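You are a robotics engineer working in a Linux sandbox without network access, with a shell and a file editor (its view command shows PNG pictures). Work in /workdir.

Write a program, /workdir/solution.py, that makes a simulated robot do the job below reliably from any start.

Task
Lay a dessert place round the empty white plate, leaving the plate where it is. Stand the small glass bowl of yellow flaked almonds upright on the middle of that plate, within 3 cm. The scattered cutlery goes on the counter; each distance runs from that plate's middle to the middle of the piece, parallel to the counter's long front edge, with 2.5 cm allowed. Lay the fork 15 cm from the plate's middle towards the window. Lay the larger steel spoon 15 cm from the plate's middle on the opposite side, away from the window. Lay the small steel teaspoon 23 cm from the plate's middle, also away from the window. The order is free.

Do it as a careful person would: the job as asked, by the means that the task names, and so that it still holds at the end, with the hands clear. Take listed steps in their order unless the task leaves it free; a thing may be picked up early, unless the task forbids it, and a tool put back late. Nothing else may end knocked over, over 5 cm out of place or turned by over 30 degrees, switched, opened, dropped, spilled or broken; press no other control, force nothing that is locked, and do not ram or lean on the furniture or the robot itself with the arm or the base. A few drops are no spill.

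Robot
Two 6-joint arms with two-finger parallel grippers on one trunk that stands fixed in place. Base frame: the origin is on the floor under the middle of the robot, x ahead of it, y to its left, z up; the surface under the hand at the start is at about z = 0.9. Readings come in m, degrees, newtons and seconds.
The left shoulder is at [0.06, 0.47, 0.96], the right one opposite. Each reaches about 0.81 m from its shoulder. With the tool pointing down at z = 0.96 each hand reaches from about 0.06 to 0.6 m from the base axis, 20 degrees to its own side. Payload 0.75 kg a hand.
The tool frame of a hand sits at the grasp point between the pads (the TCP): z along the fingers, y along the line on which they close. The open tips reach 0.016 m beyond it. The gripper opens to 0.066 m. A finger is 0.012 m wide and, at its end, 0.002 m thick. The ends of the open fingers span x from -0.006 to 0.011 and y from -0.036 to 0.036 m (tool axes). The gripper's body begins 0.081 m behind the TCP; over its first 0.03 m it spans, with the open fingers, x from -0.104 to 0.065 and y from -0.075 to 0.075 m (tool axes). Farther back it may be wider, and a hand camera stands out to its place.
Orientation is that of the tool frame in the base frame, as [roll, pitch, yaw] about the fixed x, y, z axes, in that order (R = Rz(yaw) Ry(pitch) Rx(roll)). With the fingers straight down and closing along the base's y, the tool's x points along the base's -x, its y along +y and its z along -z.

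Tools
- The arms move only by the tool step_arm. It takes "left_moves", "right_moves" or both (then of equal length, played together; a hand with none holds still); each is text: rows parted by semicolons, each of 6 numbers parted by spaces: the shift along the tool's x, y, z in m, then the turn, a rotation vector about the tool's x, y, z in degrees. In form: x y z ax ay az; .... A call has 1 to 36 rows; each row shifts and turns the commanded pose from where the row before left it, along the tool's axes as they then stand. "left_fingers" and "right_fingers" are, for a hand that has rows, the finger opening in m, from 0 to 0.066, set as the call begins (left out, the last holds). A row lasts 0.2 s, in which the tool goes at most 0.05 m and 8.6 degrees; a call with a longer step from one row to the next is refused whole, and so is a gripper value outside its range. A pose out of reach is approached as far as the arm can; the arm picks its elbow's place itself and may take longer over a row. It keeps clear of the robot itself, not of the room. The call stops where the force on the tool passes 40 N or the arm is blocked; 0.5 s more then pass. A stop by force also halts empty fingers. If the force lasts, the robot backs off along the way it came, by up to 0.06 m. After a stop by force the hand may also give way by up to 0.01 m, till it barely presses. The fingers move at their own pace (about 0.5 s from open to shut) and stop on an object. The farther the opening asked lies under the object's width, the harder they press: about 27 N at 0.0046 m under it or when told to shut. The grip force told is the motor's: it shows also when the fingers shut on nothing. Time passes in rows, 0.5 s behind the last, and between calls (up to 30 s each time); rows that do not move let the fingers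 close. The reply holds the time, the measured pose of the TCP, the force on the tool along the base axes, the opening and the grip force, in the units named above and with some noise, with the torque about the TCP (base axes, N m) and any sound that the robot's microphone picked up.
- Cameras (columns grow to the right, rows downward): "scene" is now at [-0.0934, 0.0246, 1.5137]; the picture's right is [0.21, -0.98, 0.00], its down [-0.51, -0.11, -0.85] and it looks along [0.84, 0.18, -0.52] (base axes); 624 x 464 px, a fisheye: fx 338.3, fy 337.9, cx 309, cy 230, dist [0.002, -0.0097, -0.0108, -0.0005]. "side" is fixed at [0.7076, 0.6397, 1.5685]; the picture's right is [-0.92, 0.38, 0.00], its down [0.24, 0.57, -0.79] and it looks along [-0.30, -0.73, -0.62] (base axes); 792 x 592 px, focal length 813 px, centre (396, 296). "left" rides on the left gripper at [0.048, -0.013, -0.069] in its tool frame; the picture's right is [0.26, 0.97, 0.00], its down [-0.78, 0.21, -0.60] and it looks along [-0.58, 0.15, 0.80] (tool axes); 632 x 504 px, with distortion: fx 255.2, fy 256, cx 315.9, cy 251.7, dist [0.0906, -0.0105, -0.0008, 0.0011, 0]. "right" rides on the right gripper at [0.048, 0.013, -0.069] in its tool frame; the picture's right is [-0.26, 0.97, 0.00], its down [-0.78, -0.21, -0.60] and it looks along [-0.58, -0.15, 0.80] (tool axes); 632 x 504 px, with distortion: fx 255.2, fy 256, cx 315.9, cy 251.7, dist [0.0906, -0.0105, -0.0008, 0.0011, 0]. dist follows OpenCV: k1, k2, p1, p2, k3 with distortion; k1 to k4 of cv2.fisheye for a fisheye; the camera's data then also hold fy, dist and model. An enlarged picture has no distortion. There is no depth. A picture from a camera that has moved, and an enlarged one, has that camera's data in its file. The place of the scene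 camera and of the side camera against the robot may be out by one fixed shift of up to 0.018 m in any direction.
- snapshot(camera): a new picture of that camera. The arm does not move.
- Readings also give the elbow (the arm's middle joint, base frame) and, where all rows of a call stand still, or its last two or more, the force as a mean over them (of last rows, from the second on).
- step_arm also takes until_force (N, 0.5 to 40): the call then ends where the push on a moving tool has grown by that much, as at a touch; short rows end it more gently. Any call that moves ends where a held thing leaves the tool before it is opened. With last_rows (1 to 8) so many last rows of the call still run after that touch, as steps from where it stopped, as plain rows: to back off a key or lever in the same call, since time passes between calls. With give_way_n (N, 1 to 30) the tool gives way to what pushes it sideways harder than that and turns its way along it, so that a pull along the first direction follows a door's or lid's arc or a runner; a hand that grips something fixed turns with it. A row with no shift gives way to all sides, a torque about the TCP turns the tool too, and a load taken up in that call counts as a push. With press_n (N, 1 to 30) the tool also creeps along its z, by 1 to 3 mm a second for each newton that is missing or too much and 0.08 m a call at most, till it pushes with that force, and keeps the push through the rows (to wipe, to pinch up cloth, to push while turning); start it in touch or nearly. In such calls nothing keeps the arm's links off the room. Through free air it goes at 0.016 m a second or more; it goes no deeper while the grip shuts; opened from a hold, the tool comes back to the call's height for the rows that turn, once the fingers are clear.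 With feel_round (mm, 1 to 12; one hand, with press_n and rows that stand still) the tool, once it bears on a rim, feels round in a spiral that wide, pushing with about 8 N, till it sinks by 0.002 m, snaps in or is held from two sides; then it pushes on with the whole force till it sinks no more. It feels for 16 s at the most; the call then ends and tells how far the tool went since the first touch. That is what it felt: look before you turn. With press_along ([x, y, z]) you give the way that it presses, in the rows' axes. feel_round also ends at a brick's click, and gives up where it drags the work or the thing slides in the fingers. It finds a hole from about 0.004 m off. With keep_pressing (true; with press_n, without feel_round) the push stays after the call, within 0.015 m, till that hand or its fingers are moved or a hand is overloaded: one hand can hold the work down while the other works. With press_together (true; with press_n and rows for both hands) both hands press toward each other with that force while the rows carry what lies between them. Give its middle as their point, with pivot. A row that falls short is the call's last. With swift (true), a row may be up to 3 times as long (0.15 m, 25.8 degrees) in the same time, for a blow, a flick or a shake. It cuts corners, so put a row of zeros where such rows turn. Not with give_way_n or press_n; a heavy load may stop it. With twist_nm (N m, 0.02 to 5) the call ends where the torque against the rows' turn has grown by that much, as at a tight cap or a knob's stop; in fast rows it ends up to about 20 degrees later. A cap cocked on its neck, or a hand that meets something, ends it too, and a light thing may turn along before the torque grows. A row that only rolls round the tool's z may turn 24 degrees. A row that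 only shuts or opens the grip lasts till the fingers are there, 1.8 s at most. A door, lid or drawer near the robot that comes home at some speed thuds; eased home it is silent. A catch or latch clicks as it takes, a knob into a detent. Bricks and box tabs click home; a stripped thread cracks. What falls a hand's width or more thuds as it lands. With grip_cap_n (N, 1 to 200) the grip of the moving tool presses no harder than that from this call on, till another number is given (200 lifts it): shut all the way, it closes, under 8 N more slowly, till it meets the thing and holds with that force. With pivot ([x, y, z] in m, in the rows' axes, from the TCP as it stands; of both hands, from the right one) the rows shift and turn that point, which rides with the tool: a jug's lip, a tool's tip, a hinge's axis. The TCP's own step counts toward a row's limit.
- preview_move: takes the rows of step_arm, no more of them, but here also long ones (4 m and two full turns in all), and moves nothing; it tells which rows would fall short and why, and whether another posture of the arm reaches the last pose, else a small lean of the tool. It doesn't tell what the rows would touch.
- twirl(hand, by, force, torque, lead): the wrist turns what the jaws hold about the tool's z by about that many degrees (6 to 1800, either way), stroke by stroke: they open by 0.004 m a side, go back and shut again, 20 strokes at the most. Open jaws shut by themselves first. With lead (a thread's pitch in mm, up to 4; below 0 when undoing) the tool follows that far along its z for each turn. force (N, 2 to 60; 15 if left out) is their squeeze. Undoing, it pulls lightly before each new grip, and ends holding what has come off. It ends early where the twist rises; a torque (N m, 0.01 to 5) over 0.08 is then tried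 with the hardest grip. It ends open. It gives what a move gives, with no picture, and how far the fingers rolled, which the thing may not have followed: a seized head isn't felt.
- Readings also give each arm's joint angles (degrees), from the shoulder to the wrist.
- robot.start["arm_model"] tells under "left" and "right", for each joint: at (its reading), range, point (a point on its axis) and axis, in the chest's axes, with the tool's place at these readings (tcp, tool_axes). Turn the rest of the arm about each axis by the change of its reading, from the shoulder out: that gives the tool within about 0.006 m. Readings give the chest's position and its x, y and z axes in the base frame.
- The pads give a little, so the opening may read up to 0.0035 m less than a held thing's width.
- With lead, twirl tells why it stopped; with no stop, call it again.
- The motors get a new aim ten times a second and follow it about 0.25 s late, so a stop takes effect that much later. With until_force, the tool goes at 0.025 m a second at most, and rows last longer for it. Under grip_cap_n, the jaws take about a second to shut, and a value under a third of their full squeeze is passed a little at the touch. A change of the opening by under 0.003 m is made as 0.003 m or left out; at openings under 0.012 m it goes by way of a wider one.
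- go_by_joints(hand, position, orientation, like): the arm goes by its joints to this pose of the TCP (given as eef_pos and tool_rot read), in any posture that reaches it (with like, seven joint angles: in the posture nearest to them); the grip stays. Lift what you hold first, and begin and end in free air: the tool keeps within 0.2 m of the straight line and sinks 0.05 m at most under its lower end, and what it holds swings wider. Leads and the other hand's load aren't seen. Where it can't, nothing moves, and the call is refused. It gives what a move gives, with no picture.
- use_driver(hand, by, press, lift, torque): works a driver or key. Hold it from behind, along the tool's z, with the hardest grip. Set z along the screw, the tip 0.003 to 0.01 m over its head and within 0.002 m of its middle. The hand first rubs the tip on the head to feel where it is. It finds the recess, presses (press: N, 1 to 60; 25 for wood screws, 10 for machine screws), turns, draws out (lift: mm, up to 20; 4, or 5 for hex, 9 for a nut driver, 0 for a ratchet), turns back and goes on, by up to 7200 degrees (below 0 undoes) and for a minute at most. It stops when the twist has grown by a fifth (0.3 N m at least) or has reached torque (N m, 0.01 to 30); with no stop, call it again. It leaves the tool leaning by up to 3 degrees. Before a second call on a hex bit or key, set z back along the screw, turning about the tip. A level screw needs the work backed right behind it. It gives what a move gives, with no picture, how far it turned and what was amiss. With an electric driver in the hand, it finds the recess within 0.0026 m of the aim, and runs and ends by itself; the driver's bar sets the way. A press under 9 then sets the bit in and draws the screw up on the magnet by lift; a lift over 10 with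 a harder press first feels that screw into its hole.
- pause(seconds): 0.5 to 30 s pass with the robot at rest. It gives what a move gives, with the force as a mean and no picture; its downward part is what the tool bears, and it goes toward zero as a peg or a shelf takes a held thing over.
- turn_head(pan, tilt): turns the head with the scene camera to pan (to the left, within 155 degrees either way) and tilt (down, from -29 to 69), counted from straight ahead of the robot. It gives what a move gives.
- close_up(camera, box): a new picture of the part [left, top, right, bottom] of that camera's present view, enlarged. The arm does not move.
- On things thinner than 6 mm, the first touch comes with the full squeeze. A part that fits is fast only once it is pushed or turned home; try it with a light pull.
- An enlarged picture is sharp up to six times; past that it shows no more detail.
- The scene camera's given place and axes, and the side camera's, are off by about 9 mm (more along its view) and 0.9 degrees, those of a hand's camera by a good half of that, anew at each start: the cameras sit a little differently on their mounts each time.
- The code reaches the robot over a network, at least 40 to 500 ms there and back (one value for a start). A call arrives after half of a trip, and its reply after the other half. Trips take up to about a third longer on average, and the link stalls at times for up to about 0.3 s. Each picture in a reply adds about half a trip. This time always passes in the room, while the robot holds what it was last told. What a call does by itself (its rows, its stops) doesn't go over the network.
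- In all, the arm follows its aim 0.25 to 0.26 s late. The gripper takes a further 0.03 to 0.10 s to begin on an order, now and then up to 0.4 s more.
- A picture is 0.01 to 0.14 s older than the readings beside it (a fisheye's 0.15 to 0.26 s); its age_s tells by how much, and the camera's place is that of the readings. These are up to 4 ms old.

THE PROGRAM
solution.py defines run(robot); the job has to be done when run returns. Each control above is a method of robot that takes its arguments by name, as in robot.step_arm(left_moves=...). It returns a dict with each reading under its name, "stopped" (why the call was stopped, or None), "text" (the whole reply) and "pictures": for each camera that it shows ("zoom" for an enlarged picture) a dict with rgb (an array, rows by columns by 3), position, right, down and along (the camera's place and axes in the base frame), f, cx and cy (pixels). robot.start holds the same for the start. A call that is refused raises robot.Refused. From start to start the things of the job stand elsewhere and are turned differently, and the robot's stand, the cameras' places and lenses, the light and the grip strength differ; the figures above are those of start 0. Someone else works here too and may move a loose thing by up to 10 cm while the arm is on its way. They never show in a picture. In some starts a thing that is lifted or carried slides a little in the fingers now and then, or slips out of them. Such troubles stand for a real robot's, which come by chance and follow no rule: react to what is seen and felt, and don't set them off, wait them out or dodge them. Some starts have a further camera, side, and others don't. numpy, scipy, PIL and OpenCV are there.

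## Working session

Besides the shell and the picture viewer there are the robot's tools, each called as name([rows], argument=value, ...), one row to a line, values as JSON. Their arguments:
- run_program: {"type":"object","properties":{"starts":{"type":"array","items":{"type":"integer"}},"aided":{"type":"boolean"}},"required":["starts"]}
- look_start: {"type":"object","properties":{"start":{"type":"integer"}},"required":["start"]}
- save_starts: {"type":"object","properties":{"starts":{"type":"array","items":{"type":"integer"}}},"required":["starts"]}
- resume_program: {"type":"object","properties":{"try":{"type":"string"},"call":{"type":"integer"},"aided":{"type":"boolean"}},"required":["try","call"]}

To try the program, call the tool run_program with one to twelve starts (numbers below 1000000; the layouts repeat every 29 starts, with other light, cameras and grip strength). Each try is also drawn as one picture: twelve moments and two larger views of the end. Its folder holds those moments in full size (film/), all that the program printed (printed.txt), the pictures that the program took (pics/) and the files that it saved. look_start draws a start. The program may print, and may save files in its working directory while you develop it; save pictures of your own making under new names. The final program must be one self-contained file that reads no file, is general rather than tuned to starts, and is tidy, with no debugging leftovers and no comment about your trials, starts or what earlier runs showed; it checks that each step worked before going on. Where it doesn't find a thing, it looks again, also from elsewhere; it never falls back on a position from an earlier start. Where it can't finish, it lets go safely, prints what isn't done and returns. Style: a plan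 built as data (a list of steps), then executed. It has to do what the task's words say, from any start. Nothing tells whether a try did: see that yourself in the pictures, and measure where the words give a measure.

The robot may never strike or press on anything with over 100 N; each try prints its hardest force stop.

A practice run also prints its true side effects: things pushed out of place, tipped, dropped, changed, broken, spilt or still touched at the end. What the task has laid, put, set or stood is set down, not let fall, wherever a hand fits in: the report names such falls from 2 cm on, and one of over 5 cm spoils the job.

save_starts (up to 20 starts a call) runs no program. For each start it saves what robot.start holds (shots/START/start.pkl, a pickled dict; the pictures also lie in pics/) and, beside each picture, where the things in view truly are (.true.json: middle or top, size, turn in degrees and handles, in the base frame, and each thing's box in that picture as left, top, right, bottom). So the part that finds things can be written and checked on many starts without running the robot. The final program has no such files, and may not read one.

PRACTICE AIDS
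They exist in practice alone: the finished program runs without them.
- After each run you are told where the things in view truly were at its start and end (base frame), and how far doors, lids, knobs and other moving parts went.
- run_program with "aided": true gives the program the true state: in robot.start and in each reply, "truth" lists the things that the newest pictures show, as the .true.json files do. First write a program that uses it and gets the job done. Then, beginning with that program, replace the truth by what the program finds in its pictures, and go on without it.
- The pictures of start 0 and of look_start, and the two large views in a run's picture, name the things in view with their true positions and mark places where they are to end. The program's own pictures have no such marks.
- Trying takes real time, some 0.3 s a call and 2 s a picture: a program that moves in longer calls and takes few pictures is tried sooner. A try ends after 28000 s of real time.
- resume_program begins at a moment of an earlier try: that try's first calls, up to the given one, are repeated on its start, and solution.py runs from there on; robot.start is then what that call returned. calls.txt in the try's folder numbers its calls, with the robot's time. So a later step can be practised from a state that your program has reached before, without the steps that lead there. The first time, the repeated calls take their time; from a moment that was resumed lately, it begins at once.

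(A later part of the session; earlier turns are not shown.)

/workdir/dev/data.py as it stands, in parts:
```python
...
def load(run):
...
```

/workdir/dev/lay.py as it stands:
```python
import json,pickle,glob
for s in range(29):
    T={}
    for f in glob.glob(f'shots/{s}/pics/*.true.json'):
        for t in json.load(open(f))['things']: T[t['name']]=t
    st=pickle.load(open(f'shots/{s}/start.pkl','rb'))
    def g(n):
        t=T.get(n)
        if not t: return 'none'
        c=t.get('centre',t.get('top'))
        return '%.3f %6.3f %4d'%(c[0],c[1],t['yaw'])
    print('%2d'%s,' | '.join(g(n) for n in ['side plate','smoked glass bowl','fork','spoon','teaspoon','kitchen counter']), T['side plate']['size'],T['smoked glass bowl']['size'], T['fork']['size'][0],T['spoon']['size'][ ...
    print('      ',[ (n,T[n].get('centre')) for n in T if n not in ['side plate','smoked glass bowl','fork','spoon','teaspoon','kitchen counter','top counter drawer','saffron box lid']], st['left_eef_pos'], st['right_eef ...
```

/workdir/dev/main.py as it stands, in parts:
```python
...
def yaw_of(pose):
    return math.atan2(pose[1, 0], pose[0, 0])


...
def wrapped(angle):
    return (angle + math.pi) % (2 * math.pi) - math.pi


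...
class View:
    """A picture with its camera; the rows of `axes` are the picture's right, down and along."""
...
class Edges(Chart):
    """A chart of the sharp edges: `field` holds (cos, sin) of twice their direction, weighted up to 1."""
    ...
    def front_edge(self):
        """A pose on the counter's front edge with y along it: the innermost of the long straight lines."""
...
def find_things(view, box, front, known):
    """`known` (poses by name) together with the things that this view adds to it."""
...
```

```bash
cd /workdir; sed -n 520,990p dev/main.py
```

```text
        model = robot.start["arm_model"][side]
        shoulder, elbow, wrist = (np.array(model["point"][joint]) for joint in (1, 3, 5))
        self.shoulder = shoulder + robot.start["chest position"]
        self.upper, self.fore, self.hand = (np.linalg.norm(link) for link in
                                            (elbow - shoulder, wrist - elbow, model["tcp"] - wrist))
        self.aim = self.read_pose()
        self.shift_error, self.turn_error = np.zeros(3), np.eye(3)

    def read_pose(self):
        rotation = Rotation.from_euler("xyz", self.reading[f"{self.side}_tool_rot"], degrees=True)
        return frame(self.reading[f"{self.side}_eef_pos"], rotation.as_matrix())

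    def pose(self):
        read = self.read_pose()
        return frame(read[:3, 3] + self.shift_error, self.turn_error @ read[:3, :3])

    def opening(self):
        return self.reading[f"{self.side}_gripper_width"]

    def wrist(self, poses):
        return poses[..., :3, 3] - self.hand * poses[..., :3, 2] - self.shoulder

    def strain(self, poses):
        """The cost of holding each pose: it grows as the arm straightens, and is infinite out of range."""
        wrist = self.wrist(poses)
        distance = np.linalg.norm(wrist, axis=-1)
        sideways = unit(np.cross(UP, wrist))
        droop = np.arccos(np.clip((self.fore ** 2 + distance ** 2 - self.upper ** 2) / (2 * self.fore * distance), -1, 1))
        forearm = np.cos(droop)[..., None] * unit(wrist) + np.sin(droop)[..., None] * np.cross(sideways, unit(wrist))
        bend = np.degrees(np.arccos(np.sum(forearm * poses[..., :3, 2], -1)))
        hinge = unit(np.cross(forearm, poses[..., :3, 2]))
        roll = np.degrees(np.arccos(np.clip(np.sum(hinge * poses[..., :3, 1], -1), -1, 1)))
        slack = self.upper + self.fore - distance
        possible = (slack > STRETCH_PLANNED) & (distance > 0.2) & (bend > 25) & (bend < 118) & (roll < 150)
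        return np.where(possible, (np.maximum(0.045 - slack, 0) / 0.03) ** 2 + (roll / 200) ** 2, np.inf)

    def within_reach(self, pose):
        """The pose, leant a little and then drawn in if the wrist would be out of reach."""
        most = self.upper + self.fore - STRETCH_MOST
        for _ in range(12):
            wrist = self.wrist(pose)
            if np.linalg.norm(wrist) <= most:
                return pose
            lean = from_rotvec(math.radians(0.5) * unit(np.cross(pose[:3, 2], wrist)))
            pose = frame(pose[:3, 3], lean @ pose[:3, :3])
        wrist = self.wrist(pose)
        excess = np.linalg.norm(wrist[:2]) - math.sqrt(most ** 2 - wrist[2] ** 2)
        return shifted(pose, -max(excess, 0) * unit(wrist * [1, 1, 0]))

    def between(self, start, end, shares):
        """Poses on the straight way from start to end, rolling the way round that the wrist allows."""
        ends = []
        for pose in (start, end):
            lean = unit(np.cross(-UP, pose[:3, 2])) * math.acos(np.clip(-pose[2, 2], -1, 1))
            heading = math.atan2(*(pose[:3, 3] - self.shoulder)[1::-1])
            yaw = yaw_of(from_rotvec(-lean) @ pose[:3, :3] @ FINGERS_DOWN[:3, :3])
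            ends.append(np.array([*pose[:3, 3], *lean, heading + wrapped(yaw - heading)]))
        mixes = ends[0] + np.outer(shares, ends[1] - ends[0])
        return [frame(mix[:3], from_rotvec(mix[3:6])) @ turn("z", mix[6]) @ FINGERS_DOWN for mix in mixes]

    def way_to(self, target, pace):
        """Waypoints to a target, about `pace` apart, closer at both ends for a gentle start and stop."""
        way = self.between(self.pose(), target, np.linspace(0, 1, 9))
        length = np.linalg.norm(target[:3, 3] - way[0][:3, 3])
        angle = sum(np.linalg.norm(to_rotvec(a[:3, :3].T @ b[:3, :3])) for a, b in zip(way, way[1:]))
        count = max(math.ceil(length / pace), math.ceil(math.degrees(angle) / 4.5), 2)
        shares = np.arange(1, count + 1) / count
        return self.between(way[0], target, shares * shares * (3 - 2 * shares))

    def command(self, aims, fingers=None):
        """Play commanded poses, one a row; a stop on the way is a setback."""
        grip = {} if fingers is None else {f"{self.side}_fingers": fingers}
        for first in range(0, len(aims), 36):
            batch = [self.aim, *aims[first:first + 36]]
            steps = [np.linalg.inv(a) @ b for a, b in zip(batch, batch[1:])]
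            rows = [[*step[:3, 3], *np.degrees(to_rotvec(step[:3, :3]))] for step in steps]
            moves = "; ".join(" ".join(f"{value:.5f}" for value in row) for row in rows)
            self.reading = self.robot.step_arm(**{f"{self.side}_moves": moves}, **grip)
            self.aim = batch[-1]
            if self.reading["stopped"]:
                self.aim = self.read_pose()
                raise Setback(f"the {self.side} arm stopped: {self.reading['stopped']}")

    def follow(self, way, fingers=None):
        """Take the true hand along waypoints: the aim keeps its present offset from it."""
        now = self.pose()
        shift, rotation = self.aim[:3, 3] - now[:3, 3], now[:3, :3].T @ self.aim[:3, :3]
        self.command([self.within_reach(frame(pose[:3, 3] + shift, pose[:3, :3] @ rotation)) for pose in way], fingers)

    def go(self, target, pace=0.028, fingers=None):
        self.follow(self.way_to(target, pace), fingers)

    def nudge(self, shift, fingers=None):
        count = max(math.ceil(np.linalg.norm(shift) / 0.012), 1)
        self.command([self.within_reach(shifted(self.aim, shift * (k + 1) / count)) for k in range(count)], fingers)

    def grip(self, opening):
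        self.command([self.aim] * 3, opening)

    def rise(self, height, way=UP):
        """Go up by a height, making up for what the joints' friction swallows."""
        goal = self.pose()[2, 3] + height
        for _ in range(3):
            missing = goal - self.pose()[2, 3]
            if missing > 0.004:
                self.nudge(way * missing / way[2])

    def sink_to_touch(self, expected_z, overshoot):
        """Go down in small steps until the hand stops following, then take the push off again.

        Tells whether it touched, which it has to do no more than `overshoot` under the expected height.
        """
        step, lag = 0.003, 0.0
        while (z := self.pose()[2, 3]) > expected_z - overshoot:
            self.nudge(-step * UP)
            lag = max(lag + step - (z - self.pose()[2, 3]), 0.0)
            if lag > (0.003 if z < expected_z + 0.011 else 0.008):
                self.nudge((lag + 0.002) * UP)
                if z > expected_z + 0.016:
                    raise Setback(f"the {self.side} hand met something on its way down")
                return True
        return False

    def snapshot(self):
        return View.of(self.robot.snapshot(camera=self.side)["pictures"][self.side])

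    def look(self, survey):
        """Find the hand's true pose by its camera. Gives the picture at that pose, or None."""
        view = self.snapshot()
        lever = self.read_pose()[:3, 3] - view.position
        last = np.append(self.shift_error + lever - self.turn_error @ lever, to_rotvec(self.turn_error))
        fix = locate(view, survey, last) or locate(view, survey)
        if fix is None:
            return None
        self.turn_error = from_rotvec(fix[0][3:])
        self.shift_error = fix[0][:3] + self.turn_error @ lever - lever
        return view.moved(fix[0])

    def park(self):
        self.shift_error, self.turn_error = np.zeros(3), np.eye(3)
        parked, now = PARKED[self.side], self.pose()
        if np.abs(now - parked).max() < 0.04 and np.linalg.norm(now[:3, 3] - parked[:3, 3]) < 0.025:
            return
        if now[2, 3] < SAFE_Z - 0.02:
            self.go(shifted(now, (SAFE_Z - now[2, 3]) * UP))
        self.go(parked, fingers=OPEN)


# ---------------------------------------------------------------- planning

SAFE_Z = COUNTER_Z + 0.14
GRASP_OPENING = {"bowl": 0.04, "fork": 0.034, "spoon": 0.034, "teaspoon": 0.032}
RELAY_SPOTS = [(x, y) for x in np.arange(0.34, 0.63, 0.035) for y in spread(0.21, 0.035)]


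@dataclass
class Transfer:
    """One step of the plan. `grasp` and `release` are the tool's poses in the thing's own frame."""
    thing: str
    arm: Arm
    source: np.ndarray
    grasp: np.ndarray
    goal: np.ndarray
    release: np.ndarray
    cost: float


def cutlery_holds(piece):
    """Families of holds, as (cost, poses, costs when taking, costs when laying).

    Within a family the piece lies flat at both ends: the hand only rolls about the piece's length.
    """
    rolls = np.radians([0, 7, -7, 14, -14, 21, -21])
    for back, pitch, flip in itertools.product((0.07, 0.16), np.radians([0, 10, 18, 25, 31, 36, -10, -20, -30]), (0, 1)):
        along = -back * piece.length
        height = TIP_REACH * math.cos(pitch) + 0.004 * abs(math.sin(pitch))
        tcp = (along - (height - piece.height_at(along)) * math.tan(pitch), 0, height)
        hold = frame(tcp) @ turn("y", -pitch) @ turn("z", flip * math.pi) @ FINGERS_DOWN
        axis = frame((0, 0, piece.height_at(along)))
        poses = np.array([axis @ turn("x", roll) @ np.linalg.inv(axis) @ hold for roll in rolls])
        yield 8 * (back - 0.07) + 2 * pitch ** 2 + 0.6 * flip, poses, 40 * rolls ** 2, 12 * rolls ** 2


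def bowl_holds():
    """Families of pinches on the wall, as above; within a family only the place round the rim differs."""
    azimuths = np.radians(np.arange(0, 360, 10))
    for lean, tip, flip in itertools.product(np.radians([0, 12, -12, 24, -24, 34, -34]), np.radians([0, 5, 10]), (0, 1)):
        hold = (frame((0, BOWL_RADIUS - 0.003, BOWL_RIM - 0.005)) @ turn("x", -BOWL_FLARE - tip)
                @ turn("y", lean) @ turn("z", flip * math.pi) @ FINGERS_DOWN)
        poses = np.array([turn("z", azimuth) @ hold for azimuth in azimuths])
        yield 3 * lean ** 2 + 20 * tip ** 2, poses, 0 * azimuths, 0 * azimuths


HOLDS = {"bowl": list(bowl_holds()), **{name: list(cutlery_holds(piece)) for name, piece in PIECES.items()}}


def hand_points(opening):
    """Points on the fingers, the camera and the gripper's body, in the tool frame."""
    fingers = [(x * depth, side * (opening / 2 + bulk), z) for side in (1, -1) for x in (1, -1)
               for depth, bulk, z in ((0.004, 0.002, TIP_REACH), (0.008, 0.01, -0.005), (0.013, 0.02, -0.03),
                                      (0.02, 0.035, -0.06))]
    camera = [(x, y, -0.06) for x in (0.035, 0.06) for y in (-0.025, 0.025)]
    body = [(x, y, z) for x in (-0.104, -0.05, 0.01, 0.065) for y in (-0.075, -0.025, 0.025, 0.075)
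            for z in (-0.081, -0.111)]
    return np.array(fingers), np.array(camera + body)


def posts(name, pose):
    """A thing as upright cylinders: rows of (x, y, radius, top)."""
    if name in PIECES:
        piece = PIECES[name]
        along = np.linspace(-0.47, 0.47, 14) * piece.length
        middles = placed(pose, np.outer(along, [1, 0, 0]))
        radii = np.interp(along, piece.along, piece.half_width) + 0.002
        return np.column_stack([middles[:, :2], radii, middles[:, 2] + piece.height_at(along) + 0.002])
    radius, height = (PLATE_RADIUS, PLATE_RIM) if name == "plate" else (BOWL_RADIUS, BOWL_RIM)
    return np.array([[*pose[:2, 3], radius, pose[2, 3] + height + 0.001]])


def posts_without(places, *names):
    return np.vstack([posts(name, pose) for name, pose in places.items() if name not in names])


def gaps(points, obstacles):
    """The level distance of each point (rows) from each cylinder (columns)."""
    return np.linalg.norm(points[:, None, :2] - obstacles[:, :2], axis=-1) - obstacles[:, 2]


def hand_fits(tool, opening, obstacles):
    fingers, body = (placed(tool, points) for points in hand_points(opening))
    return body[:, 2].min() > COUNTER_Z + 0.012 and all(
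        np.maximum(gaps(points, obstacles), points[:, 2:] - obstacles[:, 3]).min() > margin
        for points, margin in ((fingers, 0.003), (body, 0.012)))


def room_for(name, pose, places, margin):
    """Whether a thing would lie clear of the others at this pose. The bowl may stand on the plate."""
    own = posts(name, pose)
    others = posts_without(places, name, *(["plate"] if pose[2, 3] > COUNTER_Z else []))
    return (gaps(own, others) - own[:, 2:3]).min() > margin


def plan_transfer(name, source, goal, places, arms):
    """The easiest way for one arm to take a thing from source to goal, or None."""
    obstacles, best = posts_without(places, name), None
    for arm, (cost, holds, *end_costs) in itertools.product(arms, HOLDS[name]):
        ends = [arm.strain(place @ holds) + extra for place, extra in zip((source, goal), end_costs)]
        if cost + ends[0].min() + ends[1].min() >= (best.cost if best else np.inf):
            continue
        chosen = [next((k for k in np.argsort(costs) if np.isfinite(costs[k])
                        and hand_fits(place @ holds[k], GRASP_OPENING[name], obstacles)), None)
                  for place, costs in zip((source, goal), ends)]
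        if None not in chosen:
            total = cost + ends[0][chosen[0]] + ends[1][chosen[1]]
            if best is None or total < best.cost:
                best = Transfer(name, arm, source, holds[chosen[0]], goal, holds[chosen[1]], total)
    return best


def waiting_places(name, places, goals):
    """Free places within reach of both arms where a thing can be set down on its way."""
    for spot, yaw in itertools.product(RELAY_SPOTS, np.radians([0] if name == "bowl" else [0, 60, -60])):
        pose = lying(spot, yaw)
        if room_for(name, pose, places, 0.03) and room_for(name, pose, {**goals, "plate": places["plate"]}, 0.02):
            yield pose


def plan_thing(name, places, goals, arms):
    """The transfers that bring a thing to its goal: one, or two by way of a free place."""
    source, goal = places[name], goals[name]
    if not room_for(name, goal, places, 0.008):
        return None
    direct = plan_transfer(name, source, goal, places, arms)
    if direct:
        return [direct]
    routes = []
    for spot in waiting_places(name, places, goals):
        first = plan_transfer(name, source, spot, places, arms)
        second = first and plan_transfer(name, spot, goal, places, arms)
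        if second:
            routes.append([first, second])
    return min(routes, key=lambda route: sum(t.cost + 3 * apart(t.source, t.goal) for t in route), default=None)


def goals_for(places, front):
    """Where each thing belongs; the cutlery lies square to the front edge, handles to the front."""
    plate = lying(places["plate"][:2, 3], yaw_of(front))
    return {name: plate @ frame((0, distance, PLATE_WELL if name == "bowl" else 0)) for name, distance in SETTING.items()}


def misplaced(places, front, share):
    """The things that are not seen within this share of their allowance."""
    goals = goals_for(places, front)
    return [name for name in SETTING if name not in places or apart(places[name], goals[name]) > share * ALLOWED[name]]


def build_plan(places, front, arms):
    """The transfers that finish the job, as far as it can be done, in an order that finds each goal free."""
    places, goals, plan = dict(places), goals_for(places, front), []
    waiting = [name for name in misplaced(places, front, 0.55) if name in places]
    while waiting:
        route = next(filter(None, (plan_thing(name, places, goals, arms) for name in waiting)), None)
        if route:
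            waiting.remove(route[0].thing)
        elif plan:
            break
        else:
            asides = (plan_transfer(name, places[name], spot, places, arms) for name in waiting
                      if not room_for(name, places[name], {**goals, "plate": places["plate"]}, 0.008)
                      for spot in waiting_places(name, places, goals))
            route = sorted(filter(None, asides), key=lambda transfer: transfer.cost)[:1]
            if not route:
                break
        plan += route
        places[route[-1].thing] = route[-1].goal
    return plan


# ---------------------------------------------------------------- doing it

SURVEY_BOX = ((0.15, -0.7), (0.87, 0.57))
SURVEY_HEAD = {"pan": -5, "tilt": 44}
# Squares of the head's view that cover the counter, as (right, down) slopes of their middles.
TILES = [(u, 0.19) for u in spread(0.72, 0.36)] + [(u, -0.16) for u in (-0.54, -0.18, 0.18, 0.54)]
TILE_HALF = 0.19


class Waiter:
    """Keeps what is known of the counter and carries the plan out."""

    def __init__(self, robot):
        self.robot = robot
        self.arms = [Arm(robot, side) for side in PARKED]
        self.survey = self.head_error = self.front = None
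        self.places = {}

    def tile(self, fisheye, middle):
        """An enlarged, undistorted square of the head camera's view."""
        outline = middle + TILE_HALF * np.array([(u, v) for u in (-1, 0, 1) for v in (-1, 0, 1)])
        lens = np.array([[fisheye["f"], 0, fisheye["cx"]], [0, fisheye["fy"], fisheye["cy"]], [0, 0, 1]])
        grid = cv2.fisheye.distortPoints(outline[None], lens, np.array(fisheye["dist"], float)).reshape(3, 3, 2)
        box = grid[0, :, 0].max(), grid[:, 0, 1].max(), grid[2, :, 0].min(), grid[:, 2, 1].min()
        return View.of(self.robot.close_up(camera="scene", box=[round(side) for side in box])["pictures"]["zoom"])

    def take_survey(self):
        for arm in self.arms:
            arm.park()
        if self.head_error is None:
            self.robot.turn_head(**SURVEY_HEAD)
        survey = stitch([self.tile(self.robot.start["pictures"]["scene"], middle) for middle in TILES])
        if self.head_error is None:
            self.head_error = head_error(survey, [arm.snapshot() for arm in self.arms])
        self.survey = survey.moved(self.head_error)
        if self.front is None:
            self.front = Edges(self.survey, SURVEY_BOX).front_edge()

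    def look_round(self):
        self.take_survey()
        self.places = find_things(self.survey, SURVEY_BOX, self.front, {})

    def look(self, arm):
        view = arm.look(self.survey)
        if view is None:
            raise Setback(f"the {arm.side} hand does not recognise the counter")
        return view

    def take(self, step):
        """Close in on the thing under the hand's camera, grip it and lift it. Gives the hold as it came out."""
        arm, name, source = step.arm, step.thing, step.source
        tool = source @ step.grasp
        hover = shifted(tool, 0.04 * UP - 0.05 * tool[:3, 2])
        arm.go(shifted(hover, max(SAFE_Z - hover[2, 3], 0.03) * UP), fingers=OPEN)
        arm.look(self.survey)
        for height in (0.09, 0.06):
            tool = source @ step.grasp
            arm.go(shifted(tool, height * (0.45 * UP - 0.55 * tool[:3, 2])), 0.015)
            source = find_near(self.look(arm), name, source)
            if source is None:
                raise Setback(f"the {name} is not where it was")
        tool = source @ step.grasp
        way_in = -tool[:3, 2] if name == "bowl" else UP
        arm.go(shifted(tool, 0.035 * way_in), 0.01, GRASP_OPENING[name])
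        arm.look(self.survey)
        if name == "bowl":
            arm.go(shifted(tool, 0.012 * way_in), 0.008)
            arm.go(tool, 0.008)
        else:
            arm.go(shifted(tool, 0.013 * UP), 0.008)
            if not arm.sink_to_touch(tool[2, 3], 0.014):
                raise Setback(f"the {arm.side} hand does not feel the counter")
        arm.grip(0.0)
        arm.look(self.survey)
        hold = arm.pose()
        if name != "bowl" and not 0.002 < arm.opening() < 0.016:
            raise Setback(f"the fingers missed the {name}")
        # The pinch draws the thing sideways to the fingers, so only the error along them remains.
        error = tool[:3, :3].T @ (hold[:3, 3] - tool[:3, 3]) * [1, 0, 1]
        arm.rise(0.025)
        return frame(error)

    def carry(self, step, tool):
        """Carry the thing low over the counter, rising only where other things are in the way."""
        arm = step.arm
        obstacles = posts_without(self.places, step.thing)
        own = posts(step.thing, np.eye(4))
        underside = placed(np.linalg.inv(step.release), np.column_stack([own[:, :2], 0 * own[:, 0]]))
        points = np.vstack([underside, *hand_points(0.01)])
        widths = np.pad(own[:, 2], (0, len(points) - len(own)))
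        way = arm.way_to(shifted(tool, 0.03 * UP), 0.016)
        lifts = []
        for pose in way:
            at = placed(pose, points)
            near = gaps(at, obstacles) < widths[:, None] + 0.02
            lifts.append(np.max(np.where(near, obstacles[:, 3] + 0.012 - at[:, 2:], 0), initial=0))
        lifts = ndimage.uniform_filter1d(ndimage.maximum_filter1d(lifts, 5), 3)
        arm.rise(lifts[0])
        arm.follow([shifted(pose, lift * UP) for pose, lift in zip(way, lifts)])

    def put(self, step, tool):
        """Lower the thing until it rests, let go and draw the fingers out."""
        arm = step.arm
        for height in (0.022, 0.012):
            arm.look(self.survey)
            arm.go(shifted(tool, height * UP), 0.008)
        arm.sink_to_touch(tool[2, 3], 0.006)
        arm.grip(GRASP_OPENING[step.thing])
        arm.rise(0.045, unit(UP - tool[:3, 2]))

    def transfer(self, step):
        tool = step.goal @ step.release @ self.take(step)
        self.carry(step, tool)
        self.put(step, tool)

    def let_go(self, arm):
        arm.grip(0.04)
        arm.rise(0.05)

    def lay_place(self):
        setbacks = 0
        self.look_round()
        while setbacks < MOST_SETBACKS and "plate" in self.places:
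            plan = build_plan(self.places, self.front, self.arms)
            if not plan:
                break
            try:
                for step in plan:
                    print(f"{step.thing}: {step.arm.side} hand, to {step.goal[:2, 3].round(3)}")
                    expected = {**self.places, step.thing: step.goal}
                    try:
                        self.transfer(step)
                    except Setback:
                        self.let_go(step.arm)
                        raise
                    finally:
                        self.look_round()
                    for name, pose in expected.items():
                        if name not in self.places or apart(self.places[name], pose) > 0.012:
                            raise Setback(f"the {name} is not where it was expected")
            except Setback as setback:
                print(f"planning anew: {setback}")
                setbacks += 1


def run(robot):
    waiter = Waiter(robot)
    waiter.lay_place()
    print("left to do:", misplaced(waiter.places, waiter.front, 1.0))
```

```bash
cd /workdir; python3 dev/lay.py; cat dev/t11.py dev/data.py dev/runview.py dev/prep.py; cat dev/t8.py
```

```text
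 0 0.539  0.091  -90 | 0.689 -0.208  -90 | 0.298  0.214  -75 | 0.299 -0.004   70 | 0.310 -0.285  -30 | 0.685 -0.400  -90 [0.2, 0.197, 0.02] [0.111, 0.109, 0.053] 0.195 0.189 0.14 0.9 [12.3, 31.2]
       [('saffron box', [0.696, -0.298, 0.925])] [0.274, 0.0969, 1.1028] [0.3074, -0.1766, 1.1038] ['scene', 'right', 'left', 'side']
 1 0.547  0.100  -90 | 0.689 -0.208  -90 | 0.305  0.177  -75 | 0.318 -0.150   70 | 0.545 -0.321  -30 | 0.685 -0.400  -90 [0.2, 0.197, 0.02] [0.111, 0.109, 0.053] 0.195 0.189 0.14 0.9 [-4.6, 61.5]
       [('whisk', [0.575, -0.73, 0.927]), ('wooden spoon', [0.517, -0.97, 0.908])] [0.2757, 0.0911, 1.1026] [0.3071, -0.7399, 1.0919] ['scene', 'right', 'left', 'side']
 2 0.593  0.067  -90 | 0.739 -0.258  -90 | 0.372  0.167  -75 | 0.358 -0.195   70 | 0.512 -0.312  -30 | 0.735 -0.450  -90 [0.2, 0.197, 0.02] [0.111, 0.109, 0.053] 0.195 0.189 0.14 0.9 [-9.4, 46.8]
       [] [0.281, 0.0722, 1.1029] [0.2319, -0.6766, 1.1291] ['scene', 'right', 'left', 'side']
 3 0.548  0.263  -90 | 0.689 -0.108  -90 | 0.354  0.292  -75 | 0.317  0.036   70 | 0.497 -0.237  -30 | 0.685 -0.300  -90 [0.2, 0.197, 0.02] [0.111, 0.109, 0.053] 0.195 0.189 0.14 0.9 [12.1, 58.6]
       [('whisk', [0.575, -0.63, 0.927]), ('wooden spoon', [0.517, -0.87, 0.908]), ('hob heat dial', [0.669, -0.88, 0.937]), ('fluted glass bowl', [0.7, -0.475, 0.928])] [0.3058, 0.1792, 1.1038] [0.3712, -0.6623, 1.0893] ['scene', 'right', 'left', 'side']
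 4 0.590  0.146  -90 | 0.689 -0.258  -90 | 0.331  0.143  -75 | 0.456 -0.199   70 | 0.325 -0.325  -30 | 0.685 -0.450  -90 [0.2, 0.197, 0.02] [0.111, 0.109, 0.053] 0.195 0.189 0.14 0.9 [-10.5, 48.9]
       [('whisk', [0.575, -0.78, 0.927])] [0.2637, 0.1203, 1.1032] [0.2436, -0.6655, 1.1211] ['scene', 'right', 'left', 'side']
 5 0.502  0.113  -90 | 0.689 -0.209  -90 | 0.346  0.160  -75 | 0.463 -0.116   70 | 0.427 -0.294  -30 | 0.685 -0.400  -90 [0.2, 0.197, 0.02] [0.111, 0.109, 0.053] 0.195 0.189 0.14 0.9 [-9.1, 63.6]
       [('whisk', [0.575, -0.73, 0.927]), ('wooden spoon', [0.517, -0.97, 0.908]), ('fluted glass bowl', [0.7, -0.575, 0.928])] [0.2655, 0.1186, 1.1387] [0.3165, -0.7303, 1.0887] ['scene', 'right', 'left', 'side']
 6 0.564  0.045  -90 | 0.689 -0.309  -90 | 0.269  0.176  -75 | 0.292 -0.080   70 | 0.546 -0.295  -30 | 0.685 -0.500  -90 [0.2, 0.197, 0.02] [0.111, 0.109, 0.053] 0.195 0.189 0.14 0.9 [-0.5, 61.5]
       [('whisk', [0.575, -0.83, 0.927]), ('wooden spoon', [0.517, -1.07, 0.908]), ('fluted glass bowl', [0.658, -0.544, 0.928])] [0.272, 0.1005, 1.1031] [0.2916, -0.7532, 1.0908] ['scene', 'right', 'left', 'side']
 7 0.542  0.036  -90 | 0.689 -0.309  -90 | 0.275 -0.057  -75 | 0.414 -0.182   70 | 0.441 -0.359  -30 | 0.685 -0.500  -90 [0.2, 0.197, 0.02] [0.111, 0.109, 0.053] 0.195 0.189 0.14 0.9 [-11.9, 39.9]
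       [] [0.2886, 0.0338, 1.1013] [0.3153, -0.276, 1.1259] ['scene', 'right', 'left', 'side']
 8 0.567  0.083  -90 | 0.689 -0.209  -90 | 0.365  0.269  -75 | 0.374 -0.234   70 | 0.524 -0.235  -30 | 0.685 -0.400  -90 [0.2, 0.197, 0.02] [0.111, 0.109, 0.053] 0.195 0.189 0.14 0.9 [17.7, 24.5]
       [('whisk', [0.575, -0.73, 0.927]), ('wooden spoon', [0.517, -0.97, 0.908])] [0.2739, 0.0956, 1.1299] [0.3088, -0.7377, 1.0929] ['scene', 'right', 'left', 'side']
 9 0.563  0.063  -90 | 0.689 -0.308  -90 | 0.343  0.036  -75 | 0.306 -0.180   70 | 0.494 -0.477  -30 | 0.685 -0.500  -90 [0.2, 0.197, 0.02] [0.111, 0.109, 0.053] 0.195 0.189 0.14 0.9 [-2.9, 30.0]
       [] [0.2874, 0.0426, 1.1021] [0.2137, -0.6914, 1.1428] ['scene', 'right', 'left', 'side']
10 0.522  0.058  -90 | 0.689 -0.209  -90 | 0.292  0.158  -75 | 0.291 -0.136   70 | 0.523 -0.248  -30 | 0.685 -0.400  -90 [0.2, 0.197, 0.02] [0.111, 0.109, 0.053] 0.195 0.189 0.14 0.9 [8.2, 60.6]
       [('saffron box', [0.696, -0.298, 0.925])] [0.2744, 0.0957, 1.1029] [0.2996, -0.1892, 1.1036] ['scene', 'right', 'left', 'side']
11 0.517 -0.040  -90 | 0.689 -0.208  -90 | 0.351  0.249  -75 | 0.341 -0.050   70 | 0.338 -0.315  -30 | 0.685 -0.400  -90 [0.2, 0.197, 0.02] [0.111, 0.109, 0.053] 0.195 0.189 0.14 0.9 [-4.9, 25.4]
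       [('whisk', [0.575, -0.73, 0.927]), ('wooden spoon', [0.517, -0.97, 0.908])] [0.2792, 0.0794, 1.1031] [0.2777, -0.7638, 1.0921] ['scene', 'right', 'left', 'side']
12 0.533  0.248  -90 | 0.689 -0.158  -90 | 0.335  0.228  -75 | 0.279  0.013   70 | 0.468 -0.301  -30 | 0.685 -0.350  -90 [0.2, 0.197, 0.02] [0.111, 0.109, 0.053] 0.195 0.189 0.14 0.9 [8.8, 42.4]
       [('whisk', [0.575, -0.68, 0.927]), ('wooden spoon', [0.517, -0.92, 0.908]), ('fluted glass bowl', [0.659, -0.393, 0.928]), ('hob heat dial', [0.669, -0.93, 0.937])] [0.2628, 0.1235, 1.104] [0.3591, -0.6798, 1.0914] ['scene', 'right', 'left', 'side']
13 0.505  0.091  -90 | 0.689 -0.258  -90 | 0.304  0.145  -75 | 0.362 -0.154   70 | 0.454 -0.436  -30 | 0.685 -0.450  -90 [0.2, 0.197, 0.02] [0.111, 0.109, 0.053] 0.195 0.189 0.14 0.9 [-2.8, 65.8]
       [('whisk', [0.575, -0.78, 0.927]), ('wooden spoon', [0.517, -1.02, 0.908])] [0.2748, 0.0921, 1.1028] [0.2889, -0.7549, 1.0913] ['scene', 'right', 'left', 'side']
14 0.537  0.090  -90 | 0.689 -0.308  -90 | 0.368  0.155  -75 | 0.370 -0.112   70 | 0.485 -0.463  -30 | 0.685 -0.500  -90 [0.2, 0.197, 0.02] [0.111, 0.109, 0.053] 0.195 0.189 0.14 0.9 [-15.9, 39.1]
       [('whisk', [0.575, -0.83, 0.927]), ('wooden spoon', [0.517, -1.07, 0.908])] [0.2847, 0.0573, 1.1022] [0.2892, -0.7549, 1.0909] ['scene', 'right', 'left', 'side']
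15 0.549  0.121  -90 | 0.689 -0.208  -90 | 0.352  0.199  -75 | 0.331 -0.082   70 | 0.410 -0.334  -30 | 0.685 -0.400  -90 [0.2, 0.197, 0.02] [0.111, 0.109, 0.053] 0.195 0.189 0.14 0.9 [-10.1, 51.2]
       [('whisk', [0.575, -0.73, 0.927]), ('wooden spoon', [0.517, -0.97, 0.908]), ('fluted glass bowl', [0.7, -0.575, 0.928])] [0.2781, 0.0827, 1.1021] [0.3165, -0.7297, 1.0895] ['scene', 'right', 'left', 'side']
16 0.522  0.096  -90 | 0.689 -0.209  -90 | 0.353  0.285  -75 | 0.427 -0.125   70 | 0.324 -0.311  -30 | 0.685 -0.400  -90 [0.2, 0.197, 0.02] [0.111, 0.109, 0.053] 0.195 0.189 0.14 0.9 [10.5, 62.8]
       [('whisk', [0.575, -0.73, 0.927]), ('wooden spoon', [0.517, -0.97, 0.908]), ('fluted glass bowl', [0.7, -0.575, 0.928])] [0.2723, 0.1001, 1.1031] [0.3144, -0.7327, 1.0898] ['scene', 'right', 'left', 'side']
17 0.590  0.069  -90 | 0.689 -0.308  -90 | 0.373  0.028  -75 | 0.309 -0.185   70 | 0.394 -0.491  -30 | 0.685 -0.500  -90 [0.2, 0.197, 0.02] [0.111, 0.109, 0.053] 0.195 0.189 0.14 0.9 [-16.0, 57.9]
       [('whisk', [0.575, -0.83, 0.927]), ('wooden spoon', [0.517, -1.07, 0.908])] [0.279, 0.0792, 1.1238] [0.2682, -0.7702, 1.0922] ['scene', 'right', 'left', 'side']
18 0.546  0.047  -90 | 0.689 -0.309  -90 | 0.281  0.174  -75 | 0.284 -0.181   70 | 0.502 -0.436  -30 | 0.685 -0.500  -90 [0.2, 0.197, 0.02] [0.111, 0.109, 0.053] 0.195 0.189 0.14 0.9 [12.6, 54.5]
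       [] [0.2814, 0.0716, 1.1028] [0.2171, -0.6876, 1.1264] ['scene', 'right', 'left', 'side']
19 0.574  0.070  -90 | 0.689 -0.258  -90 | 0.316  0.023  -75 | 0.288 -0.210   70 | 0.489 -0.350  -30 | 0.685 -0.450  -90 [0.2, 0.197, 0.02] [0.111, 0.109, 0.053] 0.195 0.189 0.14 0.9 [17.0, 31.6]
       [('whisk', [0.575, -0.78, 0.927]), ('wooden spoon', [0.517, -1.02, 0.908])] [0.2806, 0.0743, 1.1028] [0.2791, -0.7626, 1.0934] ['scene', 'right', 'left', 'side']
20 0.584 -0.058  -90 | 0.689 -0.309  -90 | 0.282  0.157  -75 | 0.296 -0.162   70 | 0.539 -0.402  -30 | 0.685 -0.500  -90 [0.2, 0.197, 0.02] [0.111, 0.109, 0.053] 0.195 0.189 0.14 0.9 [12.3, 33.3]
       [] [0.2864, 0.0495, 1.1015] [0.3045, -0.2871, 1.1337] ['scene', 'right', 'left', 'side']
21 0.541  0.053  -90 | 0.689 -0.209  -90 | 0.283  0.134  -75 | 0.341 -0.170   70 | 0.481 -0.340  -30 | 0.685 -0.400  -90 [0.2, 0.197, 0.02] [0.111, 0.109, 0.053] 0.195 0.189 0.14 0.9 [4.4, 39.4]
       [('whisk', [0.575, -0.73, 0.927]), ('wooden spoon', [0.517, -0.97, 0.908])] [0.2761, 0.0889, 1.1026] [0.2269, -0.6808, 1.1244] ['scene', 'right', 'left', 'side']
22 0.532 -0.041  -90 | 0.689 -0.208  -90 | 0.275  0.066  -75 | 0.307 -0.195   70 | 0.477 -0.387  -30 | 0.685 -0.400  -90 [0.2, 0.197, 0.02] [0.111, 0.109, 0.053] 0.195 0.189 0.14 0.9 [7.1, 44.9]
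       [] [0.285, 0.0544, 1.1022] [0.2813, -0.2162, 1.1545] ['scene', 'right', 'left', 'side']
23 0.535  0.080  -90 | 0.689 -0.258  -90 | 0.271  0.171  -75 | 0.290 -0.136   70 | 0.315 -0.328  -30 | 0.685 -0.450  -90 [0.2, 0.197, 0.02] [0.111, 0.109, 0.053] 0.195 0.189 0.14 0.9 [-2.2, 41.3]
       [('whisk', [0.575, -0.78, 0.927]), ('wooden spoon', [0.517, -1.02, 0.908])] [0.2822, 0.0697, 1.102] [0.2953, -0.7494, 1.0938] ['scene', 'right', 'left', 'side']
24 0.568 -0.060  -90 | 0.689 -0.308  -90 | 0.336  0.095  -75 | 0.287 -0.173   70 | 0.355 -0.452  -30 | 0.685 -0.500  -90 [0.2, 0.197, 0.02] [0.111, 0.109, 0.053] 0.195 0.189 0.14 0.9 [7.1, 53.3]
       [('window handle', [0.524, 0.679, 1.447]), ('banana', [0.65, 0.52, 0.919])] [0.3002, 0.47, 1.1579] [0.2947, -0.2981, 1.1843] ['scene', 'right', 'left', 'side']
25 0.579  0.079  -90 | 0.689 -0.308  -90 | 0.313  0.159  -75 | 0.338 -0.165   70 | 0.459 -0.344  -30 | 0.685 -0.500  -90 [0.2, 0.197, 0.02] [0.111, 0.109, 0.053] 0.195 0.189 0.14 0.9 [10.0, 35.0]
       [('whisk', [0.575, -0.83, 0.927]), ('wooden spoon', [0.517, -1.07, 0.908]), ('fluted glass bowl', [0.7, -0.675, 0.928])] [0.2835, 0.0625, 1.1022] [0.2908, -0.7539, 1.0905] ['scene', 'right', 'left', 'side']
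26 0.552 -0.075  -90 | 0.689 -0.308  -90 | 0.344  0.027  -75 | 0.362 -0.276   70 | 0.503 -0.390  -30 | 0.685 -0.500  -90 [0.2, 0.197, 0.02] [0.111, 0.109, 0.053] 0.195 0.189 0.14 0.9 [4.7, 63.1]
       [('saffron box', [0.696, -0.398, 0.925]), ('fluted glass bowl', [0.659, -0.543, 0.928]), ('grape', [0.731, -0.381, 0.914]), ('apple', [0.73, -0.452, 0.944])] [0.2881, 0.0361, 1.1015] [0.3282, -0.3509, 1.1041] ['scene', 'right', 'left', 'side']
27 0.534  0.059  -90 | 0.689 -0.209  -90 | 0.285  0.171  -75 | 0.343 -0.233   70 | 0.541 -0.244  -30 | 0.685 -0.400  -90 [0.2, 0.197, 0.02] [0.111, 0.109, 0.053] 0.195 0.189 0.14 0.9 [24.0, 46.0]
       [] [0.2806, 0.075, 1.1023] [0.2584, -0.1323, 1.1033] ['scene', 'right', 'left', 'side']
28 0.560  0.107  -90 | 0.689 -0.259  -90 | 0.340  0.210  -75 | 0.410 -0.119   70 | 0.355 -0.346  -30 | 0.685 -0.450  -90 [0.2, 0.197, 0.02] [0.111, 0.109, 0.053] 0.195 0.189 0.14 0.9 [-1.4, 54.9]
       [('whisk', [0.575, -0.78, 0.927])] [0.2822, 0.0665, 1.1021] [0.2421, -0.6675, 1.1284] ['scene', 'right', 'left', 'side']
import sys,pickle,time,glob,json
import main as M, numpy as np, vis
from main import *
np.set_printoptions(precision=3,suppress=True,linewidth=200)
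class R: pass
NAMES={'plate':'side plate','bowl':'smoked glass bowl','fork':'fork','spoon':'spoon','teaspoon':'teaspoon'}
def desc(t):
    z=(t.source@t.grasp)[:3,2]; z2=(t.goal@t.release)[:3,2]
    return '%s/%s c%.1f tilt%.0f/%.0f sl%.0f/%.0f'%(t.thing[:4],t.arm.side[0],t.cost,np.degrees(np.arccos(-z[2])),np.degrees(np.arccos(-z2[2])),*[1000*(t.arm.upper+t.arm.fore-np.linalg.norm(t.arm.wrist(p))) for p in (t.source@t.grasp,t.goal@t.release)])
def layout(s):
    T={}
    for f in glob.glob(f'../shots/{s}/pics/*.true.json'):
        for t in json.load(open(f))['things']: T[t['name']]=t
    return {n:lying(T[m]['centre'],np.radians(T[m]['yaw']) if n in PIECES else 0) for n,m in NAMES.items()}
if __name__=='__main__':
  for s in range(29):
    r=R(); r.start=pickle.load(open(f'../shots/{s}/start.pkl','rb'))
    t0=time.time(); plan=build_plan(layout(s),lying((0.24,0)),[Arm(r,h) for h in PARKED])
    print(s,' | '.join(desc(t) for t in plan),'%.1fs'%(time.time()-t0))
import pickle,glob,numpy as np
from vis import *
RUNS=sorted(glob.glob('/workdir/runs/00[45]_start*'),key=lambda s:int(s.split('start')[1]))
def load(run):
    log=pickle.load(open(run+'/log.pkl','rb'))
    survey=stitch([View.of(r['pictures']['zoom']) for t,r in log if t=='tile'])
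    hands=[View.of(r['pictures'][t]) for t,r in log if t in('left','right')]
    truth={}
    for t,r in log:
        for x in r.get('truth',[]): truth[x['name']]=x
    return survey,hands,truth
import json,glob,cv2,numpy as np
from vis import *
def pic(f):
    d=json.load(open(f[:-4]+'.json')); d['rgb']=cv2.imread(f)[...,::-1].copy(); return View.of(d)
from data import *
out={}
for run in RUNS:
    s,h,T=load(run)
    x,found,res=adjust_survey(s,h)
    out[int(run.split('start')[1])]=(s.moved(x[:6]),[f[0].moved(x[6*k:6*k+6]) for k,f in enumerate(found,1)],T)
pickle.dump(out,open('surveys.pkl','wb'))
from data import *
from det import *
import det
det.PAR.update(eps=2,sur=48,hp=1.5,s0=0.4)
np.set_printoptions(precision=2,suppress=True,linewidth=200)
D=pickle.load(open('surveys.pkl','rb'))
for st,(s,h,T) in D.items():
    E=Edges(s,(0.15,-0.7),(0.85,0.55)); P=E.chart.points
    B=E.bars((P[...,0]>T['kitchen counter']['top'][0]-0.432).astype('f'),40)
    C={n:np.array(T[n]['centre'][:2]) for n in PIECES}
    clut=np.linalg.norm(blur(E.field,3),axis=2).astype('f')
    o=[]
    for n,p in PIECES.items():
        R=[E.lay_on_bar(p,m,a) for m,a,_ in B]
        def cl(r):
            pts=np.vstack([p.starts+np.sign(p.starts[:,1:2])*[0,d,0] for d in (0.006,0.01,0.015,0.02)])@rot_z(r[2]).T+r[1]
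            return cv2.remap(clut,E.cells(pts).astype('f')[None,:,::-1].copy(),None,cv2.INTER_LINEAR).mean()
        ok=max([r for r in R if np.linalg.norm(r[1][:2]-C[n])<0.016],key=lambda r:r[0])
        bad=max([r for r in R if min(np.linalg.norm(r[1][:2]-c) for c in C.values())>0.08],key=lambda r:r[0]-cl(r))
        o.append('%s %.2f c%.2f | %.2f c%.2f %s'%(n[:3],ok[0],cl(ok),bad[0],cl(bad),bad[1][:2]))
    print(st,' ; '.join(o))
```

View /workdir/start0/pics/000_scene.png

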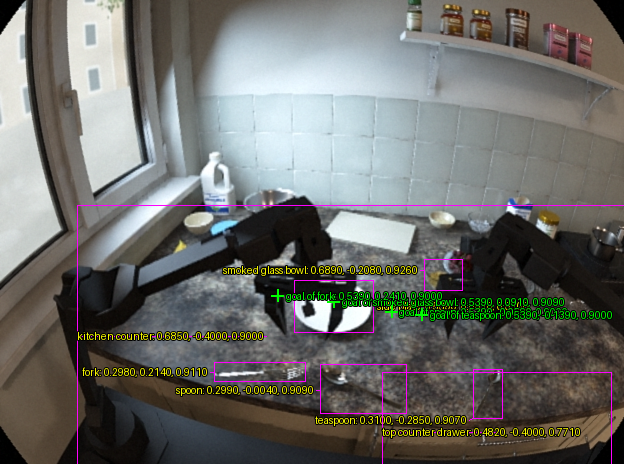

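```bash
cd /workdir/dev; cat > t12.py <<'EOF'
import pickle,time,sys,numpy as np, vis
import main as M
np.set_printoptions(precision=1,suppress=True,linewidth=200)
NAMES={'plate':'side plate','bowl':'smoked glass bowl','fork':'fork','spoon':'spoon','teaspoon':'teaspoon'}
D=pickle.load(open('surveys.pkl','rb'))
def conv(v):
    return M.View(v.rgb,v.position,v.axes,v.focal,v.centre,tuple(v.dist) if v.dist is not None else ())
if __name__=='__main__':
  for st,(s,h,T) in D.items():
    s=conv(s); t0=time.time()
    front=M.Edges(s,M.SURVEY_BOX).front_edge(); t1=time.time()
    F=M.find_things(s,M.SURVEY_BOX,front,{})
    print(st,'front %.3f yaw %.1f'%(front[0,3],np.degrees(M.yaw_of(front))),' | '.join('%s %s %s'%(n,(F[n][:2,3]-T[m]['centre'][:2])*1000,'%.0f'%np.degrees(M.wrapped(M.yaw_of(F[n])-np.radians(T[m]['yaw']))) if n in M.PIECES else '') if n in F else n+' MISSING' for n,m in NAMES.items()),'%.1f %.1fs'%(t1-t0,time.time()-t1))
EOF
sed -n 1,50p vis.py; python3 t12.py
```

```text
import math
from dataclasses import dataclass, replace
import cv2
import numpy as np
from scipy import ndimage, optimize
from scipy.spatial.transform import Rotation
COUNTER_Z = 0.9

@dataclass
class View:
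    rgb: np.ndarray
    position: np.ndarray
    axes: np.ndarray
    focal: np.ndarray
    centre: np.ndarray
    dist: tuple = ()

    @classmethod
    def of(cls, picture):
        axes = Rotation.from_matrix([picture[k] for k in ("right", "down", "along")]).as_matrix()
        return cls(picture["rgb"], np.array(picture["position"], float), axes,
                   np.array([picture["f"], picture.get("fy", picture["f"])]),
                   np.array([picture["cx"], picture["cy"]]) - 0.5, tuple(picture.get("dist", ())))

    def moved(self, change):
        return replace(self, position=self.position + change[:3],
                       axes=self.axes @ Rotation.from_rotvec(change[3:]).as_matrix().T)

    def slopes(self, points):
        local = (points - self.position) @ self.axes.T
        return local[..., :2] / np.maximum(local[..., 2:], 1e-3)

    def pixels(self, points):
        uv = self.slopes(points)
        if self.dist:
            k1, k2, p1, p2, _ = self.dist
            u, v = np.moveaxis(np.clip(uv, -2, 2), -1, 0)
            r2 = np.minimum(u * u + v * v, 4)
            gain = 1 + k1 * r2 + k2 * r2 * r2
            uv = np.stack([u * gain + 2 * p1 * u * v + p2 * (r2 + 2 * u * u),
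                           v * gain + 2 * p2 * u * v + p1 * (r2 + 2 * v * v)], -1)
        return uv * self.focal + self.centre

    def on_level(self, pixels, z=COUNTER_Z):
        uv = (pixels - self.centre) / self.focal
        rays = uv @ self.axes[:2] + self.axes[2]
        return self.position + rays * (z - self.position[2]) / rays[..., 2:]


def stitch(tiles):
0 front 0.242 yaw 0.0 plate [0.2 1.3]  | bowl [-0.7  0.3]  | fork [-1. -3.] -0 | spoon [-1.   1.9] 0 | teaspoon [-0.1  0.9] -0 0.8 4.9s
1 front 0.251 yaw 0.3 plate [10.2 -0.7]  | bowl [10.3 -1.7]  | fork [ 7.3 -6.2] 0 | spoon [ 9.8 -2. ] 1 | teaspoon [11.8 -2.5] 0 0.6 5.3s
2 front 0.294 yaw 0.6 plate [3.3 2.3]  | bowl [3.3 5.3]  | fork [ 1.2 -1.5] 1 | spoon [4.5 3.2] 1 | teaspoon [5.6 3.7] 0 0.7 5.2s
3 front 0.238 yaw -0.1 plate [-0.8 -0.7]  | bowl [-3.7 -1.7]  | fork [-2.6 -3.4] -0 | spoon [-2.   0.8] 0 | teaspoon [-3.4  0.2] -0 0.7 5.2s
4 front 0.235 yaw 0.0 plate [-1.7  1.3]  | bowl [-2.7 -2.7]  | fork [-5.6 -2.2] 0 | spoon [-4.5  1.3] -0 | teaspoon [-4.2 -2.4] -0 0.6 5.0s
5 front 0.239 yaw -0.5 plate [ 1.2 -2.7]  | bowl [-0.7 -5.7]  | fork [-1.4 -4.3] -1 | spoon [-1.4 -1.4] -0 | teaspoon [-3.1 -4.4] -1 0.6 5.0s
6 front 0.241 yaw 0.2 plate [1.3 4.3]  | bowl [0.3 5.3]  | fork [-1.2  0.2] -0 | spoon [0.4 4.5] 1 | teaspoon [1.5 3.3] -0 0.6 5.0s
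8 front 0.246 yaw 0.1 plate [5.3 6.3]  | bowl [4.3 7.3]  | fork [3.  3.4] -0 | spoon [4.4 8.2] 0 | teaspoon [4.8 6.2] -0 0.6 5.0s
10 front 0.240 yaw 0.2 plate [-0.8  6.3]  | bowl [-0.7  7.3]  | fork [-2.4  4.2] -0 | spoon [-1.1  6.9] 1 | teaspoon [0.5 5.6] -0 0.6 5.2s
12 front 0.243 yaw 0.2 plate [1.2 3.3]  | bowl [-0.7  4.3]  | fork [-0.2 -2.1] 0 | spoon [0.8 3.6] 0 | teaspoon [0.7 4.9] -0 0.6 5.1s
14 front 0.246 yaw 0.1 plate [ 5.2 -4.7]  | bowl [ 2.3 -2.7]  | fork [ 4. -7.] 0 | spoon [ 5.1 -2.2] 0 | teaspoon [ 4.5 -1. ] 0 0.6 5.1s
19 front 0.240 yaw -0.3 plate [ 1.3 -1.7]  | bowl [-2.7 -3.7]  | fork [-1.2 -3.5] -1 | spoon [-1.3  1.9] 0 | teaspoon [-3.3 -1.4] -0 0.6 4.9s
20 front 0.240 yaw 0.2 plate [3.3 5.3]  | bowl [3.3 3.3]  | fork [-2.7  2.9] 0 | spoon [-0.5  4.3] 0 | teaspoon [1.9 1.2] 0 0.6 5.0s
22 front 0.245 yaw 0.1 plate [3.2 4.3]  | bowl [0.3 5.3]  | fork [3.5 0.5] -0 | spoon [3.8 5.9] 0 | teaspoon [3.2 6.7] -0 0.6 4.9s
```

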